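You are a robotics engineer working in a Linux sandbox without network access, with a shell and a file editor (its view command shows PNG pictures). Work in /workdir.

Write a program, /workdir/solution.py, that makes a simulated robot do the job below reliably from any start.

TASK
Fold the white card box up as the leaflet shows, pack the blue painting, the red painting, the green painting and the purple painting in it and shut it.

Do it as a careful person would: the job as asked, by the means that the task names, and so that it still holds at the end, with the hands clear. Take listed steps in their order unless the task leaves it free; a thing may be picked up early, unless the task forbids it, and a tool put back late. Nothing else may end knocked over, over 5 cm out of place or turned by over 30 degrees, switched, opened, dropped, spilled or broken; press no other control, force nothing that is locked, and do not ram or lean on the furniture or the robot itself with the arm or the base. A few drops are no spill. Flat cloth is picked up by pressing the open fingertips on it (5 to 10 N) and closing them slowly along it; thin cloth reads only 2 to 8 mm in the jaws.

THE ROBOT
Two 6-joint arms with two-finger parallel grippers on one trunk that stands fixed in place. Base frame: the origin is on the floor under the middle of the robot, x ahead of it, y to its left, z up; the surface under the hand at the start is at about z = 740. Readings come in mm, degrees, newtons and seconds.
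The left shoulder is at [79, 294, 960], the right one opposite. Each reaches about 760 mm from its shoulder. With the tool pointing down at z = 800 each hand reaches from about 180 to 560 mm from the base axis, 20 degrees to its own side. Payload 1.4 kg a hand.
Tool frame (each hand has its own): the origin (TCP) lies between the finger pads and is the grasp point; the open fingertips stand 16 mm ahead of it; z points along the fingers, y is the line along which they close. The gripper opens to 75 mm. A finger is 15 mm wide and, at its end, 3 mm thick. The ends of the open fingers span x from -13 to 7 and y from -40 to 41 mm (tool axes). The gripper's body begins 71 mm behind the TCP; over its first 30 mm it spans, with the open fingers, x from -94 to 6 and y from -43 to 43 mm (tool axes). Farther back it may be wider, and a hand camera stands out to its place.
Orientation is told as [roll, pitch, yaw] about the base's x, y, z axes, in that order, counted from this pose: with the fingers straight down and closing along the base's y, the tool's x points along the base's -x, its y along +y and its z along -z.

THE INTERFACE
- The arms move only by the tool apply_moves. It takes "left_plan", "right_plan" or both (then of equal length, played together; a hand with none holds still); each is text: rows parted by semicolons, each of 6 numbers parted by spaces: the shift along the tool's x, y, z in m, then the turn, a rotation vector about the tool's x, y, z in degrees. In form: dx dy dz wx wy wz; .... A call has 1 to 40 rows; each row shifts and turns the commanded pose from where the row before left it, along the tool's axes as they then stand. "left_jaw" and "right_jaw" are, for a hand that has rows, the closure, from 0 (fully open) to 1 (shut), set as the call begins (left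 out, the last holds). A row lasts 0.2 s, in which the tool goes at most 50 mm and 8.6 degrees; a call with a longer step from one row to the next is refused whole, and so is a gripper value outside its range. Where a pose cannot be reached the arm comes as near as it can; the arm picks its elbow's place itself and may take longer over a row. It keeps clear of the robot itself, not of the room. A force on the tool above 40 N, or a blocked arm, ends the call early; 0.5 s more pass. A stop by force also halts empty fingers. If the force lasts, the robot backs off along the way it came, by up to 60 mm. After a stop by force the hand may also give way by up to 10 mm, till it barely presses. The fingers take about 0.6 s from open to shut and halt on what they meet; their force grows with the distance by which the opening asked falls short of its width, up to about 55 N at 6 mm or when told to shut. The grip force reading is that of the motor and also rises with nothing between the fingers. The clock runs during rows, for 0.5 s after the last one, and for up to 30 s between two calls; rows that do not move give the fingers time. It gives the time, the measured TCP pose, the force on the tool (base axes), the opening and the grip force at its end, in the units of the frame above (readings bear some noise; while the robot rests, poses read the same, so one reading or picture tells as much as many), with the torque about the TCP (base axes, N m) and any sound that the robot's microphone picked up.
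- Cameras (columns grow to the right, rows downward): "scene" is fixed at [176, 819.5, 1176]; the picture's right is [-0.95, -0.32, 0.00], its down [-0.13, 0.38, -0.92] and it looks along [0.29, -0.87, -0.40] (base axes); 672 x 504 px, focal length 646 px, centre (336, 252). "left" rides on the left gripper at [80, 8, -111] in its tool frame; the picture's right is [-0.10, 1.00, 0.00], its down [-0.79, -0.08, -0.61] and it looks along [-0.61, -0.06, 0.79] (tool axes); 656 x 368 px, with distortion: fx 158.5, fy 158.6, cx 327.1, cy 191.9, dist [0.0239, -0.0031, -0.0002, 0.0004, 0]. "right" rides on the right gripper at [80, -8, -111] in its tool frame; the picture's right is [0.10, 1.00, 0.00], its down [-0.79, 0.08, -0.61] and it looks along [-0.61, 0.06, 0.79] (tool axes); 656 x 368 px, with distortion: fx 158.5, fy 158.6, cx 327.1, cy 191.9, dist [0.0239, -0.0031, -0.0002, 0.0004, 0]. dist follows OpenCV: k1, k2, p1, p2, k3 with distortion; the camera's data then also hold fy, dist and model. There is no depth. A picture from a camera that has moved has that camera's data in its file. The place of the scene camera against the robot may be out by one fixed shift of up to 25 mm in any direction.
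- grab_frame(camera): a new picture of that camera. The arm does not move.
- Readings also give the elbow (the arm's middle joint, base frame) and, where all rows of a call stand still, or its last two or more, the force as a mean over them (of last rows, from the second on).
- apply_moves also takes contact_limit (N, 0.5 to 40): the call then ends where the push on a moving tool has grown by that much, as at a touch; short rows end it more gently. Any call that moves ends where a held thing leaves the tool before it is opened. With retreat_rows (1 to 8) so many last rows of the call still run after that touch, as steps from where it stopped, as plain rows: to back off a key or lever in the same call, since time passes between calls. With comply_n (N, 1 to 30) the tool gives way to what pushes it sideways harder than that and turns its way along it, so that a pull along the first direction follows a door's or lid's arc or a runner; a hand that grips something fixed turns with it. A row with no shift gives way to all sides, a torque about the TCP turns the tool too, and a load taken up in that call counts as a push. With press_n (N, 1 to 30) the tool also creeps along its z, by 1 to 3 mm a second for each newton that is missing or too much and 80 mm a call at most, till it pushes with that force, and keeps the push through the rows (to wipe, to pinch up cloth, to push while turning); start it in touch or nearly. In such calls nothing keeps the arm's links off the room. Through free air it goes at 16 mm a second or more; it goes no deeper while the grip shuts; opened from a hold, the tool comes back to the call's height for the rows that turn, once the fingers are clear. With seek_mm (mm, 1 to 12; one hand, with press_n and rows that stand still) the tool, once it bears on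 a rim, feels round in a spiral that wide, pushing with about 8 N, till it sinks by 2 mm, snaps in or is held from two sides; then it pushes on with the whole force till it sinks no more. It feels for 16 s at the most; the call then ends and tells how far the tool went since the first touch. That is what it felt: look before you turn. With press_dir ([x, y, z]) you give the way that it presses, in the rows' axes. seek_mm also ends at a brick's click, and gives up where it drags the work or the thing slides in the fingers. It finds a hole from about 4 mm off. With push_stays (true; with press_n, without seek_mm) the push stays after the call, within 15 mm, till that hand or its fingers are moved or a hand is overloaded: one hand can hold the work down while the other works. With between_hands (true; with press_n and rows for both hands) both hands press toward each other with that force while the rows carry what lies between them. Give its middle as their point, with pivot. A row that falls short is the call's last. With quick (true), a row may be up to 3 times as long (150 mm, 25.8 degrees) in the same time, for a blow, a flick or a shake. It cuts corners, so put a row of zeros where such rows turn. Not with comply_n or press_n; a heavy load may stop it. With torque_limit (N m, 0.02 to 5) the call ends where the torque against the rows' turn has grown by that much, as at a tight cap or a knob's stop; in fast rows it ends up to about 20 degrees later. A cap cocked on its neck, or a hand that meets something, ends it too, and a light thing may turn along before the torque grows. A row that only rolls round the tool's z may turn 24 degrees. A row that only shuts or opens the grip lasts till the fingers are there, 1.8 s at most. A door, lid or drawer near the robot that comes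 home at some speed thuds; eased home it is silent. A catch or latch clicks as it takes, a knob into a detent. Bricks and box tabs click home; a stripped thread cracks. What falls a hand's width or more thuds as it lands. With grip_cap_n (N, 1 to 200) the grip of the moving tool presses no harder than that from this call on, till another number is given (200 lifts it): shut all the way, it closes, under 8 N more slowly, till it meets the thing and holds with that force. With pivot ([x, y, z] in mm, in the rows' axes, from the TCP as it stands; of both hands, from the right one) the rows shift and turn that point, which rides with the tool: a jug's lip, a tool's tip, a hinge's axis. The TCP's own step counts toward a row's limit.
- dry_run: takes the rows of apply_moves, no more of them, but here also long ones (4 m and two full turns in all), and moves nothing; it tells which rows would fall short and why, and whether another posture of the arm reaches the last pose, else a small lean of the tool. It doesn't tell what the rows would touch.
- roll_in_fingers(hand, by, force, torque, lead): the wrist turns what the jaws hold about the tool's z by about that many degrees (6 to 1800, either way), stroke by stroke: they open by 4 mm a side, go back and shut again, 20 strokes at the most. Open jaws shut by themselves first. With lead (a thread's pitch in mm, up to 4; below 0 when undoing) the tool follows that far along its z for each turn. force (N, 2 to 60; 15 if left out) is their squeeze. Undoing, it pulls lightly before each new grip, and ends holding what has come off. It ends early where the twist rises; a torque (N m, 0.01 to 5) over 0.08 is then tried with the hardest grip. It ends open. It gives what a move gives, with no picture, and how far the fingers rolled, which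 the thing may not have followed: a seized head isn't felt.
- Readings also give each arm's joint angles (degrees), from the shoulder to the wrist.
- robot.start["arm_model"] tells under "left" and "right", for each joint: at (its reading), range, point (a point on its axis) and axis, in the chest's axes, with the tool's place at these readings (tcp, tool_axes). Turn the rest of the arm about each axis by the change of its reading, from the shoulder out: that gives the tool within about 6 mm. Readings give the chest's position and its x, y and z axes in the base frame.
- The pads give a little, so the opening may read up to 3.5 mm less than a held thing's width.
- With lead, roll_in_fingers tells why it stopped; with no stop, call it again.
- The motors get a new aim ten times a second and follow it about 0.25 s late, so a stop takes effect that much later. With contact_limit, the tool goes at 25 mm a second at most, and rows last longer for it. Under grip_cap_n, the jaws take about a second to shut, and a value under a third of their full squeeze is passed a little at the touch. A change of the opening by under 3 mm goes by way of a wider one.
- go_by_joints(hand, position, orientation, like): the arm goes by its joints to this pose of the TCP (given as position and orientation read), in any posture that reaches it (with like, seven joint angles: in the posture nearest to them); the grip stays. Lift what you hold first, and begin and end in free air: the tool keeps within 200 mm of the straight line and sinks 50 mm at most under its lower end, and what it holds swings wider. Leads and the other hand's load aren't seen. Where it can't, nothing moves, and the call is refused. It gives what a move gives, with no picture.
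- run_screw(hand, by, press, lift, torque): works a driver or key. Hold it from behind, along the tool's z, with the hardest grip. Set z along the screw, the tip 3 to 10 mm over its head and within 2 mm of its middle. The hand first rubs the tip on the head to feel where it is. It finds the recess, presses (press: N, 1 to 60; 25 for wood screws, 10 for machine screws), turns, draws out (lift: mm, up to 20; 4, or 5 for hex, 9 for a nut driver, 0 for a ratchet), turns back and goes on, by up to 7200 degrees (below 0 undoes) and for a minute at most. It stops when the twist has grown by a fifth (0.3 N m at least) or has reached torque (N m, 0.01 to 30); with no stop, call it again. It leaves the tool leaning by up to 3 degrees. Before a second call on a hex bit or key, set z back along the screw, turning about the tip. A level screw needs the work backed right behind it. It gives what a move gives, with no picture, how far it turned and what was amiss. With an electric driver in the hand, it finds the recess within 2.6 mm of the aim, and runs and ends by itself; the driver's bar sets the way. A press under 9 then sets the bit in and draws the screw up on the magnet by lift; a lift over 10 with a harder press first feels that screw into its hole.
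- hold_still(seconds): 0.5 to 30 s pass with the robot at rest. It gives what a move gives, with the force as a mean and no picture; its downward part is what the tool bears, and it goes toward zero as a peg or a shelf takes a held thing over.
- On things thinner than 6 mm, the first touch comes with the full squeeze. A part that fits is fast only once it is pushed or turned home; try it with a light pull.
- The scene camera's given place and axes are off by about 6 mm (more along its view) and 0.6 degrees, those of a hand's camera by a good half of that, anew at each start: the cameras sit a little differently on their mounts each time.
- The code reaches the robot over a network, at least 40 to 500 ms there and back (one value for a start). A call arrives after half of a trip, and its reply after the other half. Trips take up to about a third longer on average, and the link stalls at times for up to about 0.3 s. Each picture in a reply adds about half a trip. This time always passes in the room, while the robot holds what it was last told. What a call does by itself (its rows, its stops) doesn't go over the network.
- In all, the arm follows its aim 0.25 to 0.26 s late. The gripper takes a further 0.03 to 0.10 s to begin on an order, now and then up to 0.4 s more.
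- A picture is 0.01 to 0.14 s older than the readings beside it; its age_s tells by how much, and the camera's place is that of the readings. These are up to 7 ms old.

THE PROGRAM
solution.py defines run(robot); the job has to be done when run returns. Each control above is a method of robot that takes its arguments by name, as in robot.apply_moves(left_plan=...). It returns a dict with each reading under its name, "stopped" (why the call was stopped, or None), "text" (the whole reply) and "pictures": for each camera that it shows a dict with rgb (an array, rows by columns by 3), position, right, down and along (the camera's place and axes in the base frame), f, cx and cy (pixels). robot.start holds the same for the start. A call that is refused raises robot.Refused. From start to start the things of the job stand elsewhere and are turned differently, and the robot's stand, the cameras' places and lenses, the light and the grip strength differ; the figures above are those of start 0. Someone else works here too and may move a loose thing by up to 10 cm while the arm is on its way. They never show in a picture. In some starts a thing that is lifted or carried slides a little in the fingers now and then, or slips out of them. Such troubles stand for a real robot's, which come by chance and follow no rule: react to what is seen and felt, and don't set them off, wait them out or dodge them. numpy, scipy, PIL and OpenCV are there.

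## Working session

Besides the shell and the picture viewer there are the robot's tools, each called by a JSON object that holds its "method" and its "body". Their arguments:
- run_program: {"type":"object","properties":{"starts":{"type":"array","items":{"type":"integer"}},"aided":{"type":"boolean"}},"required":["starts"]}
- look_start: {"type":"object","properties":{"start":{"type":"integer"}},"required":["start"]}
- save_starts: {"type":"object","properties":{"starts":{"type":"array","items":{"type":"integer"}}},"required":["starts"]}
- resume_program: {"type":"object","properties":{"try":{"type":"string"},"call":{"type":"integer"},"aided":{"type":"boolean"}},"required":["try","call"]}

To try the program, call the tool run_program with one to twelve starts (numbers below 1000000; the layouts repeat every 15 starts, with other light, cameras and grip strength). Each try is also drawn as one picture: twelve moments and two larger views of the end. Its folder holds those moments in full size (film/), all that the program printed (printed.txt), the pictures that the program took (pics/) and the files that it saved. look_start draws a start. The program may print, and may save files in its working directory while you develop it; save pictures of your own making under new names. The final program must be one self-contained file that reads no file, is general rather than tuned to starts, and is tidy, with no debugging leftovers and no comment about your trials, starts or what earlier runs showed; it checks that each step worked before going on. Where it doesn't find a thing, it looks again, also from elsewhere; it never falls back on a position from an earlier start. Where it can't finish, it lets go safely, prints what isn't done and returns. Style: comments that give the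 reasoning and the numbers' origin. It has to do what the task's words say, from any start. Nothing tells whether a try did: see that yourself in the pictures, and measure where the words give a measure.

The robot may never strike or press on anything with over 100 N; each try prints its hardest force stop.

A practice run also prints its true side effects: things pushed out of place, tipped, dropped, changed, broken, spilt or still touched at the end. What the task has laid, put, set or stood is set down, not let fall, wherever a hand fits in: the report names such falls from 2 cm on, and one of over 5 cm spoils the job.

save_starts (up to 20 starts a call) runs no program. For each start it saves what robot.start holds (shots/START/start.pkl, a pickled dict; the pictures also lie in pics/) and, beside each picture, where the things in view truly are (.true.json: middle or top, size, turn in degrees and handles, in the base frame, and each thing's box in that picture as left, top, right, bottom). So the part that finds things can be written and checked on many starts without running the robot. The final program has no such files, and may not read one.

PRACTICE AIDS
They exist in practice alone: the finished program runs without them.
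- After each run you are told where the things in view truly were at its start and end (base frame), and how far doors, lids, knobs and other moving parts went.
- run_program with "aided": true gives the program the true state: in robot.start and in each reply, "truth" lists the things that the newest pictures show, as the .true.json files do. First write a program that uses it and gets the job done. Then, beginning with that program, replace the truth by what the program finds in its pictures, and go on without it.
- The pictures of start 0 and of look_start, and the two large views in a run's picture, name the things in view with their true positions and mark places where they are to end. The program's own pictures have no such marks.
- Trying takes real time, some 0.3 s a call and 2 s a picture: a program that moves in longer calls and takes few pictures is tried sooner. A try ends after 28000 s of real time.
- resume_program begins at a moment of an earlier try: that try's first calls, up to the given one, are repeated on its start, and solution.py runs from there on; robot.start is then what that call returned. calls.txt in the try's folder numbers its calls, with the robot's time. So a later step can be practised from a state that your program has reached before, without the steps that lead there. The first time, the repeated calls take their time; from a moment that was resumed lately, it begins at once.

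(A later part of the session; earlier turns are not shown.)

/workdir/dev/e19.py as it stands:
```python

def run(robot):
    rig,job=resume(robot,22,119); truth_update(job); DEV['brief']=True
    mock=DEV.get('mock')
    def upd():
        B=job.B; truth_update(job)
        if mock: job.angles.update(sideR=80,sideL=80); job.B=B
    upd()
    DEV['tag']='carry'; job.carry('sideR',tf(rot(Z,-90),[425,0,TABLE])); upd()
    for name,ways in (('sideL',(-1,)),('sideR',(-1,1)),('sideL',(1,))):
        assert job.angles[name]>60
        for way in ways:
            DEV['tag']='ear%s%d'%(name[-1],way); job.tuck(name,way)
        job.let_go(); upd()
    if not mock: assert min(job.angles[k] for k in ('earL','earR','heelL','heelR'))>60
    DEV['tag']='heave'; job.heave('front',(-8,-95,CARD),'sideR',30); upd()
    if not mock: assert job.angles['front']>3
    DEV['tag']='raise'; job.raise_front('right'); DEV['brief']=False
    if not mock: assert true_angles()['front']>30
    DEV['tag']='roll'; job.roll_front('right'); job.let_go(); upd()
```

```bash
cd /workdir; ls; ls dev; wc -l dev/p_*.py dev/e19.py
```

```text
__pycache__
dev
pics
runs
shots
solution.py
start0
e1.py
e10.py
e11.py
e12.py
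e13.py
e14.py
e15.py
e16.py
e17.py
e18.py
e19.py
e2.py
e3.py
e4.py
e5.py
e6.py
e7.py
e8.py
e9.py
fit_outline.py
kin.py
lg.sh
lib.py
mk.sh
mock.py
ortho.py
p_arm.py
p_cal.py
p_core.py
p_dev.py
p_devmove.py
p_fold.py
p_see.py
sheet.py
  214 dev/p_arm.py
   93 dev/p_cal.py
  117 dev/p_core.py
  105 dev/p_dev.py
   49 dev/p_devmove.py
  229 dev/p_fold.py
  272 dev/p_see.py
   20 dev/e19.py
 1099 total
```

```bash
cd /workdir/dev; cat p_core.py p_arm.py
```

```text
import numpy as np
import cv2
from scipy.optimize import least_squares
from scipy.spatial.transform import Rotation as Ro

HANDS = ('left', 'right')
TABLE = 740.0
X, Y, Z = np.eye(3)


def rot(axis, deg):
    axis = np.asarray(axis, float)
    return cv2.Rodrigues(axis / np.linalg.norm(axis) * np.radians(deg))[0]


def rotvec(R):
    return np.degrees(Ro.from_matrix(R).as_rotvec())


def tf(R=None, p=None):
    T = np.eye(4)
    if R is not None:
        T[:3, :3] = R
    if p is not None:
        T[:3, 3] = p
    return T


def inv(T):
    return tf(T[:3, :3].T, -T[:3, :3].T @ T[:3, 3])


def ap(T, P):
    return np.asarray(P, float) @ T[:3, :3].T + T[:3, 3]


def about(axis, deg, point):
    R = rot(axis, deg)
    point = np.asarray(point, float)
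    return tf(R, point - R @ point)


def shifted(T, d):
    return tf(T[:3, :3], T[:3, 3] + np.asarray(d, float))


def blend(A, B, t):
    w = Ro.from_matrix(A[:3, :3].T @ B[:3, :3]).as_rotvec()
    return tf(A[:3, :3] @ cv2.Rodrigues(w * t)[0], A[:3, 3] * (1 - t) + B[:3, 3] * t)


def wrap(a):
    return (a + 180.0) % 360.0 - 180.0


DOWN = np.diag([-1.0, 1.0, -1.0])
SIGN = {'left': -1.0, 'right': 1.0}
HOME = np.array([[0.0, 0, 1], [0, 1, 0], [-1, 0, 0]])
LIMITS = np.array([[-148, 173], [-88, 118], [2, 175], [-88, 88], [2, 178], [-118, 118.0]])
UPPER, FORE, WRIST = 264.0, np.array([245.0, 60.0]), 74.0
TIP = 15.5
WRIST_TO_TIP = np.array([44.0, 0.0, 166.3 + TIP])


def arm_base(hand):
    return np.array([60.0, -300.0 * SIGN[hand], 960.0])


def forward(hand, q):
    """Tool pose, and each joint's point and axis, for six joint angles."""
    s = SIGN[hand]
    R1 = rot(Z, s * q[0])
    R2 = R1 @ rot(Y, q[1])
    R3 = R2 @ rot(Y, q[2] - 90)
    R4 = R3 @ rot(Y, q[3])
    R5 = R4 @ rot(Z, -s * (q[4] - 90))
    R = R5 @ rot(X, s * q[5]) @ HOME
    base = arm_base(hand)
    shoulder = base + R1 @ [20, 0, 0]
    elbow = shoulder + R2 @ [0, 0, UPPER]
    fourth = elbow + R3 @ [FORE[0], 0, FORE[1]]
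    wrist = fourth + R4 @ [WRIST, 0, 0]
    points = np.array([base, shoulder, elbow, fourth, wrist, wrist])
    axes = np.array([s * Z, R1[:, 1], R1[:, 1], R1[:, 1], -s * R4[:, 2], s * R5[:, 0]])
    return tf(R, wrist + R @ WRIST_TO_TIP), points, axes


def inverse(hand, T):
    """Joint angles (elbow up) for a tool pose, and the least room (degrees) left to a joint's end."""
    s = SIGN[hand]
    w = T[:3, 3] - T[:3, :3] @ WRIST_TO_TIP - arm_base(hand)
    yaw = np.degrees(np.arctan2(w[1], w[0]))
    M = rot(Z, -yaw) @ T[:3, :3] @ HOME.T
    side = np.degrees(np.arcsin(np.clip(M[1, 0], -1, 1)))
    pitch = np.degrees(np.arctan2(-M[2, 0], M[0, 0]))
    if pitch < -90:
        pitch += 360
    roll = np.degrees(np.arctan2(-M[1, 2], M[1, 1]))
    r = np.hypot(w[0], w[1]) - 20 - WRIST * np.cos(np.radians(pitch))
    h = w[2] + WRIST * np.sin(np.radians(pitch))
    d, fore = np.hypot(r, h), np.hypot(*FORE)
    bend = np.degrees(np.arccos(np.clip((d * d - UPPER ** 2 - fore ** 2) / (2 * UPPER * fore), -1, 1)))
    lean = np.degrees(np.arctan2(r, h) - np.arctan2(fore * np.sin(np.radians(bend)), UPPER + fore * np.cos(np.radians(bend))))
    elbow = bend + np.degrees(np.arctan2(FORE[1], FORE[0]))
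    q = np.array([s * yaw, lean, elbow, pitch - lean - elbow + 90, 90 - s * side, s * roll])
    room = min((q - LIMITS[:, 0]).min(), (LIMITS[:, 1] - q).min(), bend - 15 - max(0, d - UPPER - fore))
    return q, room


def read_pose(reply, hand):
    R = Ro.from_euler('xyz', reply[hand + '_orientation'], degrees=True).as_matrix() @ DOWN
    return tf(R, reply[hand + '_position'] + TIP * R[:, 2])


def tool(p, yaw=0.0, pitch=0.0, roll=0.0):
    """pitch > 0: fingers point forward (away from the camera's side); roll > 0: fingers point to the left."""
    return tf(rot(Z, yaw) @ rot(Y, -pitch) @ rot(X, roll) @ DOWN, p)


# ---------------------------------------------------------------- the arms

STIFFNESS = np.array([80, 80, 80, 10, 10, 10]) * np.pi / 180
DEAD_BAND = np.array([0.28, 0.68, 0.55, 0.38, 0.4, 0.38])
BACKLASH = np.array([0.125, 0.03, 0.02, 0.03, 0.04, 0.03])
SAG = np.array([0, 0.04, 0.1, 0.4, 0.5, 0.5])
PLAY = np.array([0, 0, 0, 0.06, 0.06, 0.06])


class Trouble(Exception):
    """A step of the job did not work."""


def jacobian(hand, q):
    T, points, axes = forward(hand, q)
    return np.vstack([np.cross(axes, T[:3, 3] - points).T * np.pi / 180, axes.T])


def weight_torque(hand, q):
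    T, P, A = forward(hand, q)
    masses = np.array([0, 1.5, 1.0, 0.45, 0.4, 0.8])
    centres = np.array([P[0], (P[1] + P[2]) / 2, (P[2] + P[3]) / 2, (P[3] + P[4]) / 2, P[4], ap(T, [-35, 0, -105])])
    lever = np.cumsum((masses[:, None] * centres)[::-1], 0)[::-1] - np.cumsum(masses[::-1])[::-1, None] * P
    return -9.81e-3 * (A[:, 0] * lever[:, 1] - A[:, 1] * lever[:, 0])


class Arm:
    """What is known of one arm: its calibration, what it was told and where it has got to."""

    def __init__(self, hand, start):
        self.hand = hand
        self.errors = np.zeros(12)
        self.local = np.eye(4)
        self.told = read_pose(start, hand)
        self.mount = inv(self.told) @ View(start['pictures'][hand]).given
        self.band, self.bias, self.trim = DEAD_BAND.copy(), np.zeros(6), np.zeros(6)
        self.way, self.slack, self.push = np.zeros(6), np.zeros(6), np.zeros(6)
        self.q = inverse(hand, self.told)[0]
        self.read(start)
        self.aim = self.q.copy()

    def read(self, reply):
        q = inverse(self.hand, read_pose(reply, self.hand))[0]
        self.slack = np.clip(self.slack + (q - self.q) / 0.25, -1, 1)
        self.q = q
        self.force = np.array(reply[self.hand + '_wrist_force'], float)
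        self.torque = np.array(reply[self.hand + '_torque'], float)
        self.width = reply[self.hand + '_gripper_width']

    def effort(self, q, push):
        """The joint torques that make the fingertips exert a force (N) and a moment (N mm)."""
        J = jacobian(self.hand, q)
        return J[:3].T @ push[:3] * (0.18 / np.pi) + J[3:].T @ push[3:] / 1000

    def give(self, q, slack, effort):
        torque = weight_torque(self.hand, q) - effort
        return SAG * torque + PLAY * np.tanh(torque / 0.1) - BACKLASH * slack

    def stand(self, errors):
        base = tf(None, arm_base(self.hand))
        return nudge(base, errors[6:]) @ inv(base)

    def model(self, links, errors):
        return self.stand(errors) @ forward(self.hand, links + errors[:6])[0]

    @property
    def links(self):
        lag = inverse(self.hand, self.told)[0] - self.q - self.bias
        return self.q + self.give(self.q, self.slack, STIFFNESS * (lag - np.clip(lag, -self.band, self.band)))

    @property
    def pose(self):
        return self.local @ self.model(self.links, self.errors)

    @property
    def goal(self):
        return self.local @ self.model(self.aim + self.give(self.aim, self.way, self.effort(self.aim, self.push)), self.errors)

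    def joints(self, G, push=np.zeros(6)):
        """The joint readings at which the fingertips truly are at G, and the room left to the joints' ends."""
        q, room = inverse(self.hand, inv(self.local @ self.stand(self.errors)) @ G)
        q = q - self.errors[:6]
        q = q - self.give(q, self.way, self.effort(q, push))
        return q, min(room, (q - LIMITS[:, 0]).min(), (LIMITS[:, 1] - q).min())

    def order(self, q, push):
        """The pose to command so that the joints come to rest at q while the fingertips exert `push`."""
        free = q + self.effort(q, push) / STIFFNESS
        self.way = np.clip(self.way + (free - self.aim - self.effort(self.aim, self.push) / STIFFNESS) / 0.12, -1, 1)
        self.aim, self.push = q, push
        q = np.clip(free + self.band * self.way + self.bias + self.trim, LIMITS[:, 0] + 1.5, LIMITS[:, 1] - 1.5)
        q[2] = max(q[2], 24.0)
        return forward(self.hand, q)[0]

    def learn(self):
        """After a long free move, what is left of the error tunes the friction and weight terms."""
        error = np.clip(self.aim - self.q + self.trim, -0.6, 0.6)
        self.band = np.clip(self.band + 0.12 * error * self.way, 0.6 * DEAD_BAND, 1.6 * DEAD_BAND)
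        self.bias = np.clip(self.bias + 0.2 * error, -0.8, 0.8)


def row(A, B):
    D = inv(A @ tf(None, -TIP * Z)) @ B @ tf(None, -TIP * Z)
    return D[:3, 3], rotvec(D[:3, :3])


class Rig:
    """Both arms, moved in true poses of the point between their fingertips."""

    def __init__(self, robot):
        self.robot = robot
        self.arms = {hand: Arm(hand, robot.start) for hand in HANDS}
        self.heard = ''

    def __getitem__(self, hand):
        return self.arms[hand]

    def play(self, plans, jaws=None, **options):
        """Runs lists of (joint angles, push), one for each row; True if nothing stopped them."""
        count = max(len(plan) for plan in plans.values())
        orders = {h: [self[h].told] + [self[h].order(*plan[min(i, len(plan) - 1)]) for i in range(count)] for h, plan in plans.items()}
        steps = []
        for i in range(count):
            n = int(np.ceil(max(max(np.linalg.norm(d) / 48, np.linalg.norm(w) / 8.3, 1e-6) for d, w in (row(*o[i:i + 2]) for o in orders.values()))))
            steps += [{h: blend(o[i], o[i + 1], (k + 1) / n) for h, o in orders.items()} for k in range(n)]
        for first in range(0, len(steps), 40):
            call = dict(options)
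            for hand in plans:
                poses = [self[hand].told] + [step[hand] for step in steps[first:first + 40]]
                call[hand + '_plan'] = ';'.join('%.6f %.6f %.6f %.4f %.4f %.4f' % (*d / 1000, *w) for d, w in map(row, poses, poses[1:]))
                self[hand].told = poses[-1]
                if jaws and hand in jaws:
                    call[hand + '_jaw'] = float(np.clip(1 - jaws[hand] / 75.0, 0, 1))
            reply = self.robot.apply_moves(**call)
            self.heard += reply['text']
            for arm in self.arms.values():
                arm.read(reply)
            note(self, plans, reply)
            if reply['stopped'] or 'out of reach' in reply['text']:
                for hand in plans:
                    arm = self[hand]
                    arm.told, arm.aim, arm.push, arm.way = read_pose(reply, hand), arm.q.copy(), np.zeros(6), np.zeros(6)
                return False
        return True

    def move(self, paths, jaws=None, mm=10.0, deg=5.0, rest=0, **options):
        """Straight lines through each hand's waypoints: poses, or pairs of a pose and the push there."""
        paths = {h: [(w[0], np.r_[w[1], 0, 0, 0][:6]) if isinstance(w, tuple) else (w, np.zeros(6)) for w in (p if isinstance(p, list) else [p])] for h, p in paths.items()}
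        plans = {h: [] for h in paths}
        here = {h: (self[h].goal, self[h].push) for h in paths}
        for i in range(max(len(p) for p in paths.values())):
            there = {h: p[min(i, len(p) - 1)] for h, p in paths.items()}
            n = int(np.ceil(max(max(np.linalg.norm(there[h][0][:3, 3] - here[h][0][:3, 3]) / mm, 1e-6,
                                    np.linalg.norm(rotvec(here[h][0][:3, :3].T @ there[h][0][:3, :3])) / deg,
                                    np.linalg.norm(there[h][1][:3] - here[h][1][:3]) / 2.5) for h in paths)))
            for h in paths:
                for t in np.arange(1, n + 1) / n:
                    push = here[h][1] * (1 - t) + there[h][1] * t
                    q, room = self[h].joints(blend(here[h][0], there[h][0], t), push)
                    check(h, q, room)
                    if room < -4:
                        raise Trouble('a place is out of the %s arm\'s reach' % h)
                    plans[h].append((q, push))
            here = there
        return self.play({h: plan + plan[-1:] * rest for h, plan in plans.items()}, jaws, **options)

    def fly(self, goals, jaws=None, over=None):
        """Through free air by the joints; with `over`, by way of that height above both ends."""
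        legs = {}
        for hand, G in goals.items():
            arm = self[hand]
            arm.trim = np.zeros(6)
            ends = [arm.goal, G]
            if over:
                ends[1:1] = [shifted(T, Z * max(0.0, over - T[2, 3])) for T in ends]
            legs[hand] = [arm.aim] + [arm.joints(T)[0] for T in ends[1:]]
            check(hand, *arm.joints(G))
            if arm.joints(G)[1] < -4:
                raise Trouble('a place is out of the %s arm\'s reach' % hand)
        plans = {hand: [] for hand in goals}
        for i in range(3 if over else 1):
            n = int(np.ceil(max(np.max(np.abs(leg[i + 1] - leg[i]) / [4, 4, 5, 7, 7, 8]) for leg in legs.values()))) + 1
            for hand, leg in legs.items():
                ease = [1 - (1 - t) ** 1.4 if i == (2 if over else 0) else t for t in np.arange(1, n + 1) / n]
                plans[hand] += [(leg[i] + (leg[i + 1] - leg[i]) * t, np.zeros(6)) for t in ease]
        done = self.play(plans, jaws)
        if done:
            for hand in goals:
                self[hand].learn()
        return done

    def settle(self, *hands, within=1.0, tries=4):
        """Works off the error that friction has left, in free air."""
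        for _ in range(tries):
            off = [h for h in hands if np.linalg.norm(self[h].pose[:3, 3] - self[h].goal[:3, 3]) > within]
            if not off:
                break
            for hand in off:
                arm = self[hand]
                error = arm.aim - arm.q
                wrong = np.abs(error) * np.linalg.norm(jacobian(hand, arm.q)[:3], axis=0) > 0.45 * within
                turned = wrong & (error * arm.way < 0)
                arm.trim = np.clip(arm.trim + np.where(turned, -0.25 * arm.band * np.sign(error), 0.8 * error * wrong), -1.5, 1.5)
                arm.way = np.where(wrong, np.sign(error), arm.way)
            self.play({h: [(self[h].aim, self[h].push)] for h in off})

    def look(self, camera):
        view = View(self.robot.grab_frame(camera=camera)['pictures'][camera])
        if camera in HANDS:
            view.pose = self[camera].pose @ self[camera].mount
        shot(self, camera, view)
        return view
```

```bash
cd /workdir/dev; cat p_fold.py e19.py
```

```text
# ---------------------------------------------------------------- folding

def unit(deg):
    return np.array([np.cos(np.radians(deg)), 0.0, np.sin(np.radians(deg))])


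def other(hand):
    return HANDS[1 - HANDS.index(hand)]


class Station:
    """A hand at work across a crease. Its frame has x outward over the flat panel, y along the crease and z up."""

    def __init__(self, arm, frame, gap, flip, pitch=0.0):
        self.arm, self.frame, self.gap, self.flip, self.pitch = arm, frame, gap, flip, pitch

    def pose(self, p, lean=0.0, finger=1.0):
        """The outer (1) or inner (-1) fingertip at p, the fingers pointing inward by `lean` degrees."""
        R = rot(Y, lean) @ rot(Z, 90 + 180 * self.flip) @ rot(Y, -self.pitch) @ DOWN
        corner = 6.0 * np.clip(self.pitch / 5, -1, 1)
        return self.frame @ tf(R, p - R @ [corner, (1 if self.flip else -1) * finger * self.gap / 2, 0])

    def tip(self, finger=1.0):
        corner = 6.0 * np.clip(self.pitch / 5, -1, 1)
        return ap(inv(self.frame) @ self.arm.pose, [corner, (1 if self.flip else -1) * finger * self.gap / 2, 0])

    def at(self, p, lean=0.0, push=(0, 0, 0), finger=1.0):
        T = self.pose(np.asarray(p, float), lean, finger)
        force = self.frame[:3, :3] @ push
        return T, np.r_[force, np.cross(ap(self.frame, p) - T[:3, 3], force)]


def station(arm, frame, gap, places, pitch=0.0):
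    """The way round, and the least change of pitch, at which the arm reaches all these (place, lean)."""
    def merit(s):
        room = min(arm.joints(s.pose(np.array(p, float), lean))[1] for p, lean in places)
        return min(room, 10) - 0.1 * abs(s.pitch - pitch) + 0.01 * min(room, 40)
    return max((Station(arm, frame, gap, flip, p) for flip in (False, True) for p in range(-10, 36, 5)), key=merit)


class Job:
    def __init__(self, rig, B):
        self.rig, self.B, self.angles = rig, B, {}
        self.held = None

    def crease(self, name, along=0.0):
        parent, point, axis = PANELS[name][:3]
        flat = tf(np.array([np.cross(Z, axis), -axis, Z]).T, np.array([*point, 0]) + np.abs(axis) * along)
        return self.B @ frames(self.angles)[parent] @ flat

    def nearer(self, frame):
        """The hand on whose side the frame's x points."""
        return 'left' if frame[1, 0] > 0 else 'right'

    def begin(self, s, start, lean, spot, holder_lean, finger=1.0, force=24.0):
        """Brings the working hand over `start`, and presses the other one's shut fingers on `spot`."""
        spot, start = np.array(spot, float), np.array(start, float)
        h = station(self.rig[other(s.arm.hand)], s.frame, 0, [(spot, holder_lean), (spot + 70 * Z, holder_lean)])
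        hand = h.arm.hand
        self.rig.fly({s.arm.hand: s.pose(start, lean, finger), hand: h.pose(spot + 60 * Z, holder_lean)}, {s.arm.hand: s.gap, hand: 0}, over=TABLE + 75)
        self.rig.move({hand: [h.at(spot + 20 * Z, holder_lean), h.at(spot + 3 * Z, holder_lean)]}, mm=9)
        self.rig.move({hand: [h.at(spot, holder_lean, -2 * Z), h.at(spot, holder_lean, -force * Z)]}, mm=3)
        self.held = (hand, *h.at(spot, holder_lean, -force * Z))
        look(self)

    def work(self, hand, path, jaws=None, **options):
        """Moves one hand while the other leans against half of its sideways push."""
        path = path if isinstance(path, list) else [path]
        holder, T, push = self.held
        return self.rig.move({hand: path, holder: [(T, push - np.r_[0.5 * w[1][:2], 0, 0, 0, 0]) for w in path]}, None if jaws is None else {hand: jaws}, **options)

    def let_go(self):
        holder, T, push = self.held
        self.rig.move({holder: [(T, 0.1 * push), shifted(T, 8 * Z), shifted(T, 20 * Z)]}, mm=5)
        self.rig.move({holder: shifted(T, 70 * Z)}, mm=15)
        self.held = None

    def follow(self, s, steps, force, most, slack=4.0, finger=1.0):
        """Takes the fingertip through (place, lean, direction of the push), pushing as hard as it takes."""
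        for p, lean, way in steps:
            for _ in range(5):
                self.work(s.arm.hand, s.at(p, lean, force * way, finger), mm=4, deg=4, rest=1)
                lag = (p - s.tip(finger)) @ way
                force = np.clip(force + 0.2 * lag, 0, most)
                if lag < slack or force == most:
                    break
        return force

    def crack(self, name, opposite, edge, width, along=0.0, top=33.0, squeeze=8.0):
        """Holds one panel flat and lifts the edge of the opposite one, so that the card between turns up."""
        frame, reach, lean = self.crease(opposite, along), edge + width, 8
        hand = self.nearer(frame)

        def arc(a, squeeze, out=0.0):
            return s.at((reach + out) * unit(a) - width * X, lean, min(a / 15, 1) * 250 / reach * unit(a + 90) - squeeze * unit(a))
        s = station(self.rig[hand], frame, 45, [((edge + 10, 0, 0), lean), (reach * unit(top) - width * X, lean)])
        self.begin(s, (edge + 9, 0, 50), lean, (-width - 0.7 * edge, 0, CARD), -5)
        self.rig.move({hand: [s.at([edge + 9, 0, 20], lean), s.at([edge + 9, 0, 5], lean)]}, mm=9)
        self.rig.move({hand: s.at([edge + 9, 0, 0], lean, -2.5 * Z)}, mm=3)
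        self.work(hand, s.at([edge, 0, 0], lean, -4 * Z - 4 * X), mm=3, rest=1)
        self.work(hand, s.at([edge, 0, 0], lean, -4 * Z - squeeze * X), mm=3)
        reached = 0.0
        for a, pace in ((0.06, 3), (0.3, 7), (0.52, 8), (0.75, 8), (1, 8)):
            self.work(hand, arc(a * top, squeeze), mm=pace)
            x, _, z = s.tip() + width * X
            if np.hypot(x, z) < reach - 18:
                self.work(hand, s.at((x - width, 0, z + 15), lean), mm=10)
                break
            reached = np.degrees(np.arctan2(z, x))
        else:
            self.work(hand, [arc(0.7 * top, squeeze), arc(0.4 * top, squeeze), arc(0.35 * top, 0, 3), arc(0.35 * top, 0, 16)], mm=10)
        self.let_go()
        say('crack', name, reached)
        return reached

    def fold(self, name, edge, strength, end, spot, along=0.0):
        """Scoops up a cracked panel and presses it over to `end` degrees."""
        frame = self.crease(name, along)
        hand, r = self.nearer(frame), edge - 9
        s = station(self.rig[hand], frame, 30, [((edge + 9, 0, 0), 20), ((-r, 0, 10), 8)])
        self.begin(s, (edge + 9, 0, 50), 20, (spot, 0, CARD), -22)
        self.rig.move({hand: [s.at([edge + 9, 0, 20], 20), s.at([edge + 9, 0, 5], 20)]}, mm=9)
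        self.rig.move({hand: s.at([edge + 9, 0, 1], 20, -1.5 * Z)}, mm=3)
        rise = [(0.9, 0.05, 20, -0.7, 0), (0.84, 0.16, 20, -1.3, 0.6), (0.72, 0.35, 20, -1.3, 0.7), (0.53, 0.53, 12, -1.0, 0.4), (0.3, 0.68, 5, -0.7, 0.1), (0, 0.72, 5, -0.6, 0)]
        rise = [s.at([x * edge, 0, z * edge], lean, strength * np.array([fx, 0, fz])) for x, z, lean, fx, fz in rise]
        self.work(hand, rise[0], mm=3.5, rest=1)
        self.work(hand, rise[1:], mm=3.5, rest=1)
        steps = [(r * unit(a) + 1.5 * Z - 1.5 * unit(a + 90), 8, unit(a + 90)) for a in np.linspace(105, end, 4)]
        force = self.follow(s, steps, strength, 2.2 * strength, 2)
        back = steps[-2::-1] + [(r * unit(75), 8, -X)]
        self.work(hand, [s.at(p, lean, way * 0.5 * force * max(0, 1 - k / 3)) for k, (p, lean, way) in enumerate(back)] + [s.at(back[-1][0] + 40 * Z + 10 * X, 8)], mm=6)

    def tuck(self, side, way):
        """Sweeps an ear round with the inner finger and pinches it against its side wall."""
        frame = self.crease(side)
        hand = self.nearer(frame)
        r = 45 if way * frame[:3, 1] @ self.B[:3, 1] < 0 else 41
        s = station(self.rig[hand], frame, 50, [((90, way * 120, 19), 5), ((0, way * 70, 19), 5)], 22)
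        sloped = way * s.pose(np.zeros(3))[:3, 0] @ frame[:3, 1] > 0

        def place(e, u=2.0):
            z = np.interp(e, [30, 120], [13, 24]) if sloped else 17
            lead = 12 * unit(s.pitch)[0] + (38 - z) * np.tan(np.radians(45 - s.pitch)) if sloped else 0
            return np.array([u - r * unit(e)[2] + 5 * (1 + unit(e)[0]), way * (65.7 + lead + r * unit(e)[0]), z])

        def push(e):
            return -1.3 * np.array([unit(e)[0], way * unit(e)[2], 0])
        start = place(0, 38 / np.tan(np.radians(self.angles[side])) + 10) - way * 4 * Y
        if self.held:
            self.rig.move({hand: s.at(start + 50 * Z, 5, finger=-1)}, {hand: s.gap}, mm=15)
        else:
            self.begin(s, start + 50 * Z, 5, (-140, 0, CARD), -22, -1, 15)
        self.rig.move({hand: s.at(start, 5, finger=-1)}, mm=9)
        for part in ((15, 40), (55, 70), (85, 100)):
            self.work(hand, [s.at(place(e), 5, push(e), -1) for e in part], mm=6, rest=1)
        for e, gap in ((120, 42), (138, 32), (152, 22), (165, 15)):
            s.gap = gap
            self.work(hand, s.at([4, *place(e)[1:]], 5, push(e) * Y), gap, mm=6, rest=1)
        self.work(hand, s.at([4, place(165)[1], 68], 5), mm=8)

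    def take_wall(self, side, along=0.0, spot=None, turned=()):
        """Grips a side wall, with the other hand holding `spot` if one is given; returns the hand and its pose."""
        frame = self.crease(side, along)
        hand, lean = self.nearer(frame), 6
        s = station(self.rig[hand], frame, 36, [((20, 0, 18), lean)])
        p = np.array([2 + s.gap / 2, 0, 18])
        if spot is None:
            self.rig.fly({hand: s.pose(p + 50 * Z, lean), other(hand): PARK[other(hand)]}, {hand: s.gap}, over=TABLE + 75)
        else:
            self.begin(s, p + 50 * Z, lean, ap(inv(frame) @ self.B, spot), -12)
        G = s.pose(p, lean)
        self.rig.move({hand: G}, mm=8)
        self.rig.move({hand: G}, {hand: 0}, rest=4, grip_cap_n=20)
        return hand, G

    def drop_wall(self, hand, G):
        self.rig.move({hand: G}, {hand: 30}, rest=1, grip_cap_n=200)
        self.rig.move({hand: G @ tf(None, -50 * Z)}, mm=12)

    def carry(self, side, target):
        hand, G = self.take_wall(side)
        path = [blend(self.B, target, t) @ inv(self.B) @ G for t in np.linspace(0, 1, 7)[1:]]
        self.rig.move({hand: path}, mm=8, deg=3)
        self.drop_wall(hand, path[-1])
        self.B = target

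    def heave(self, name, spot, side, along, top=34.0):
        """Holds a panel flat at `spot` and turns the tray up about that panel's crease, by a side wall."""
        frame = self.crease(name)
        hand, G = self.take_wall(side, along, spot)
        lever = np.linalg.norm(ap(inv(frame), G[:3, 3])[[0, 2]])

        def turned(a):
            M = frame @ about(Y, a, CARD / 2 * Z) @ inv(frame)
            return M @ G, M[:3, 2] * min(a / 15, 1) * (260 / lever + 0.4)
        self.work(hand, [turned(a * top) for a in (0.33, 0.67, 1)], mm=8, deg=3, rest=1)
        self.work(hand, [turned(a * top) for a in (0.67, 0.4)] + [(turned(0.3 * top)[0], np.zeros(3))], mm=8, deg=3)
        self.let_go()
        self.rig.move({hand: G}, mm=6, deg=3)
        self.drop_wall(hand, G)

    def raise_front(self, hand):
        frame, edge = self.crease('front'), 91.3
        s = station(self.rig[hand], frame, 30, [((edge + 9, 0, 0), 15), ((0, 0, 80), 5)])
        self.begin(s, (edge + 10, 0, 50), 15, (-90, 0, CARD), -22)
        self.rig.move({hand: [s.at([edge + 10, 0, 20], 15), s.at([edge + 10, 0, 3], 15)]}, mm=8)
        for part in ((8,), (18, 30), (42, 54), (66, 78), (90,)):
            self.work(hand, [s.at(edge * unit(a) - [2.5, 0, 10], np.interp(a, [50, 90], [15, 8]), min(a / 18, 1) * 2.6 * unit(a + 90) - np.interp(a, [30, 70], [3.5, 0]) * unit(a)) for a in part], mm=6, rest=1)
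        self.work(hand, [s.at([35, 0, 66], 8), s.at([75, 0, 60], 8), s.at([75, 0, 105], 8)], mm=10)

    def roll_front(self, hand):
        frame = self.crease('front')
        s = station(self.rig[hand], frame, 44, [((120, 0, 55), 12), ((4, 0, 12), 0)])
        self.rig.move({hand: s.at([85, 0, 105], 12, finger=-1)}, {hand: s.gap}, mm=12)
        self.rig.move({hand: s.at([85, 0, 56], 12, finger=-1)}, mm=12)
        self.work(hand, [s.at(91.3 * unit(a) + [6, 0, -13], 12, -2.5 * X, -1) for a in (50, 62, 75, 88)], mm=6, rest=1)
        top = np.array([0, 0, 44.7])
        steps = [(top + 34 * unit(a) - 2 * unit(a + 90) + 3 * X, np.interp(a, [100, 170], [12, 4]), unit(a + 90)) for a in (105, 122, 140, 158, 176)]
        force = self.follow(s, steps, 6, 14, 4, -1)
        steps = [(top - 6.5 * X + 28 * unit(a) - 1.5 * unit(a + 90), 0, unit(a + 90)) for a in (195, 210, 225)]
        force = self.follow(s, steps, force, 16, 3, -1)
        for gap, z in ((30, 18), (20, 14), (10, 12), (6, 12)):
            s.gap = gap
            self.work(hand, s.at([2, 0, z], 0, -force * Z * max(0, (gap - 10) / 40)), gap, mm=4, rest=1)
        s.gap = 24
        self.work(hand, s.at([9, 0, 12], 0), 24, mm=4, rest=1)
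        self.work(hand, s.at([9, 0, 90], 0), mm=8)

def run(robot):
    rig,job=resume(robot,22,119); truth_update(job); DEV['brief']=True
    mock=DEV.get('mock')
    def upd():
        B=job.B; truth_update(job)
        if mock: job.angles.update(sideR=80,sideL=80); job.B=B
    upd()
    DEV['tag']='carry'; job.carry('sideR',tf(rot(Z,-90),[425,0,TABLE])); upd()
    for name,ways in (('sideL',(-1,)),('sideR',(-1,1)),('sideL',(1,))):
        assert job.angles[name]>60
        for way in ways:
            DEV['tag']='ear%s%d'%(name[-1],way); job.tuck(name,way)
        job.let_go(); upd()
    if not mock: assert min(job.angles[k] for k in ('earL','earR','heelL','heelR'))>60
    DEV['tag']='heave'; job.heave('front',(-8,-95,CARD),'sideR',30); upd()
    if not mock: assert job.angles['front']>3
    DEV['tag']='raise'; job.raise_front('right'); DEV['brief']=False
    if not mock: assert true_angles()['front']>30
    DEV['tag']='roll'; job.roll_front('right'); job.let_go(); upd()
```

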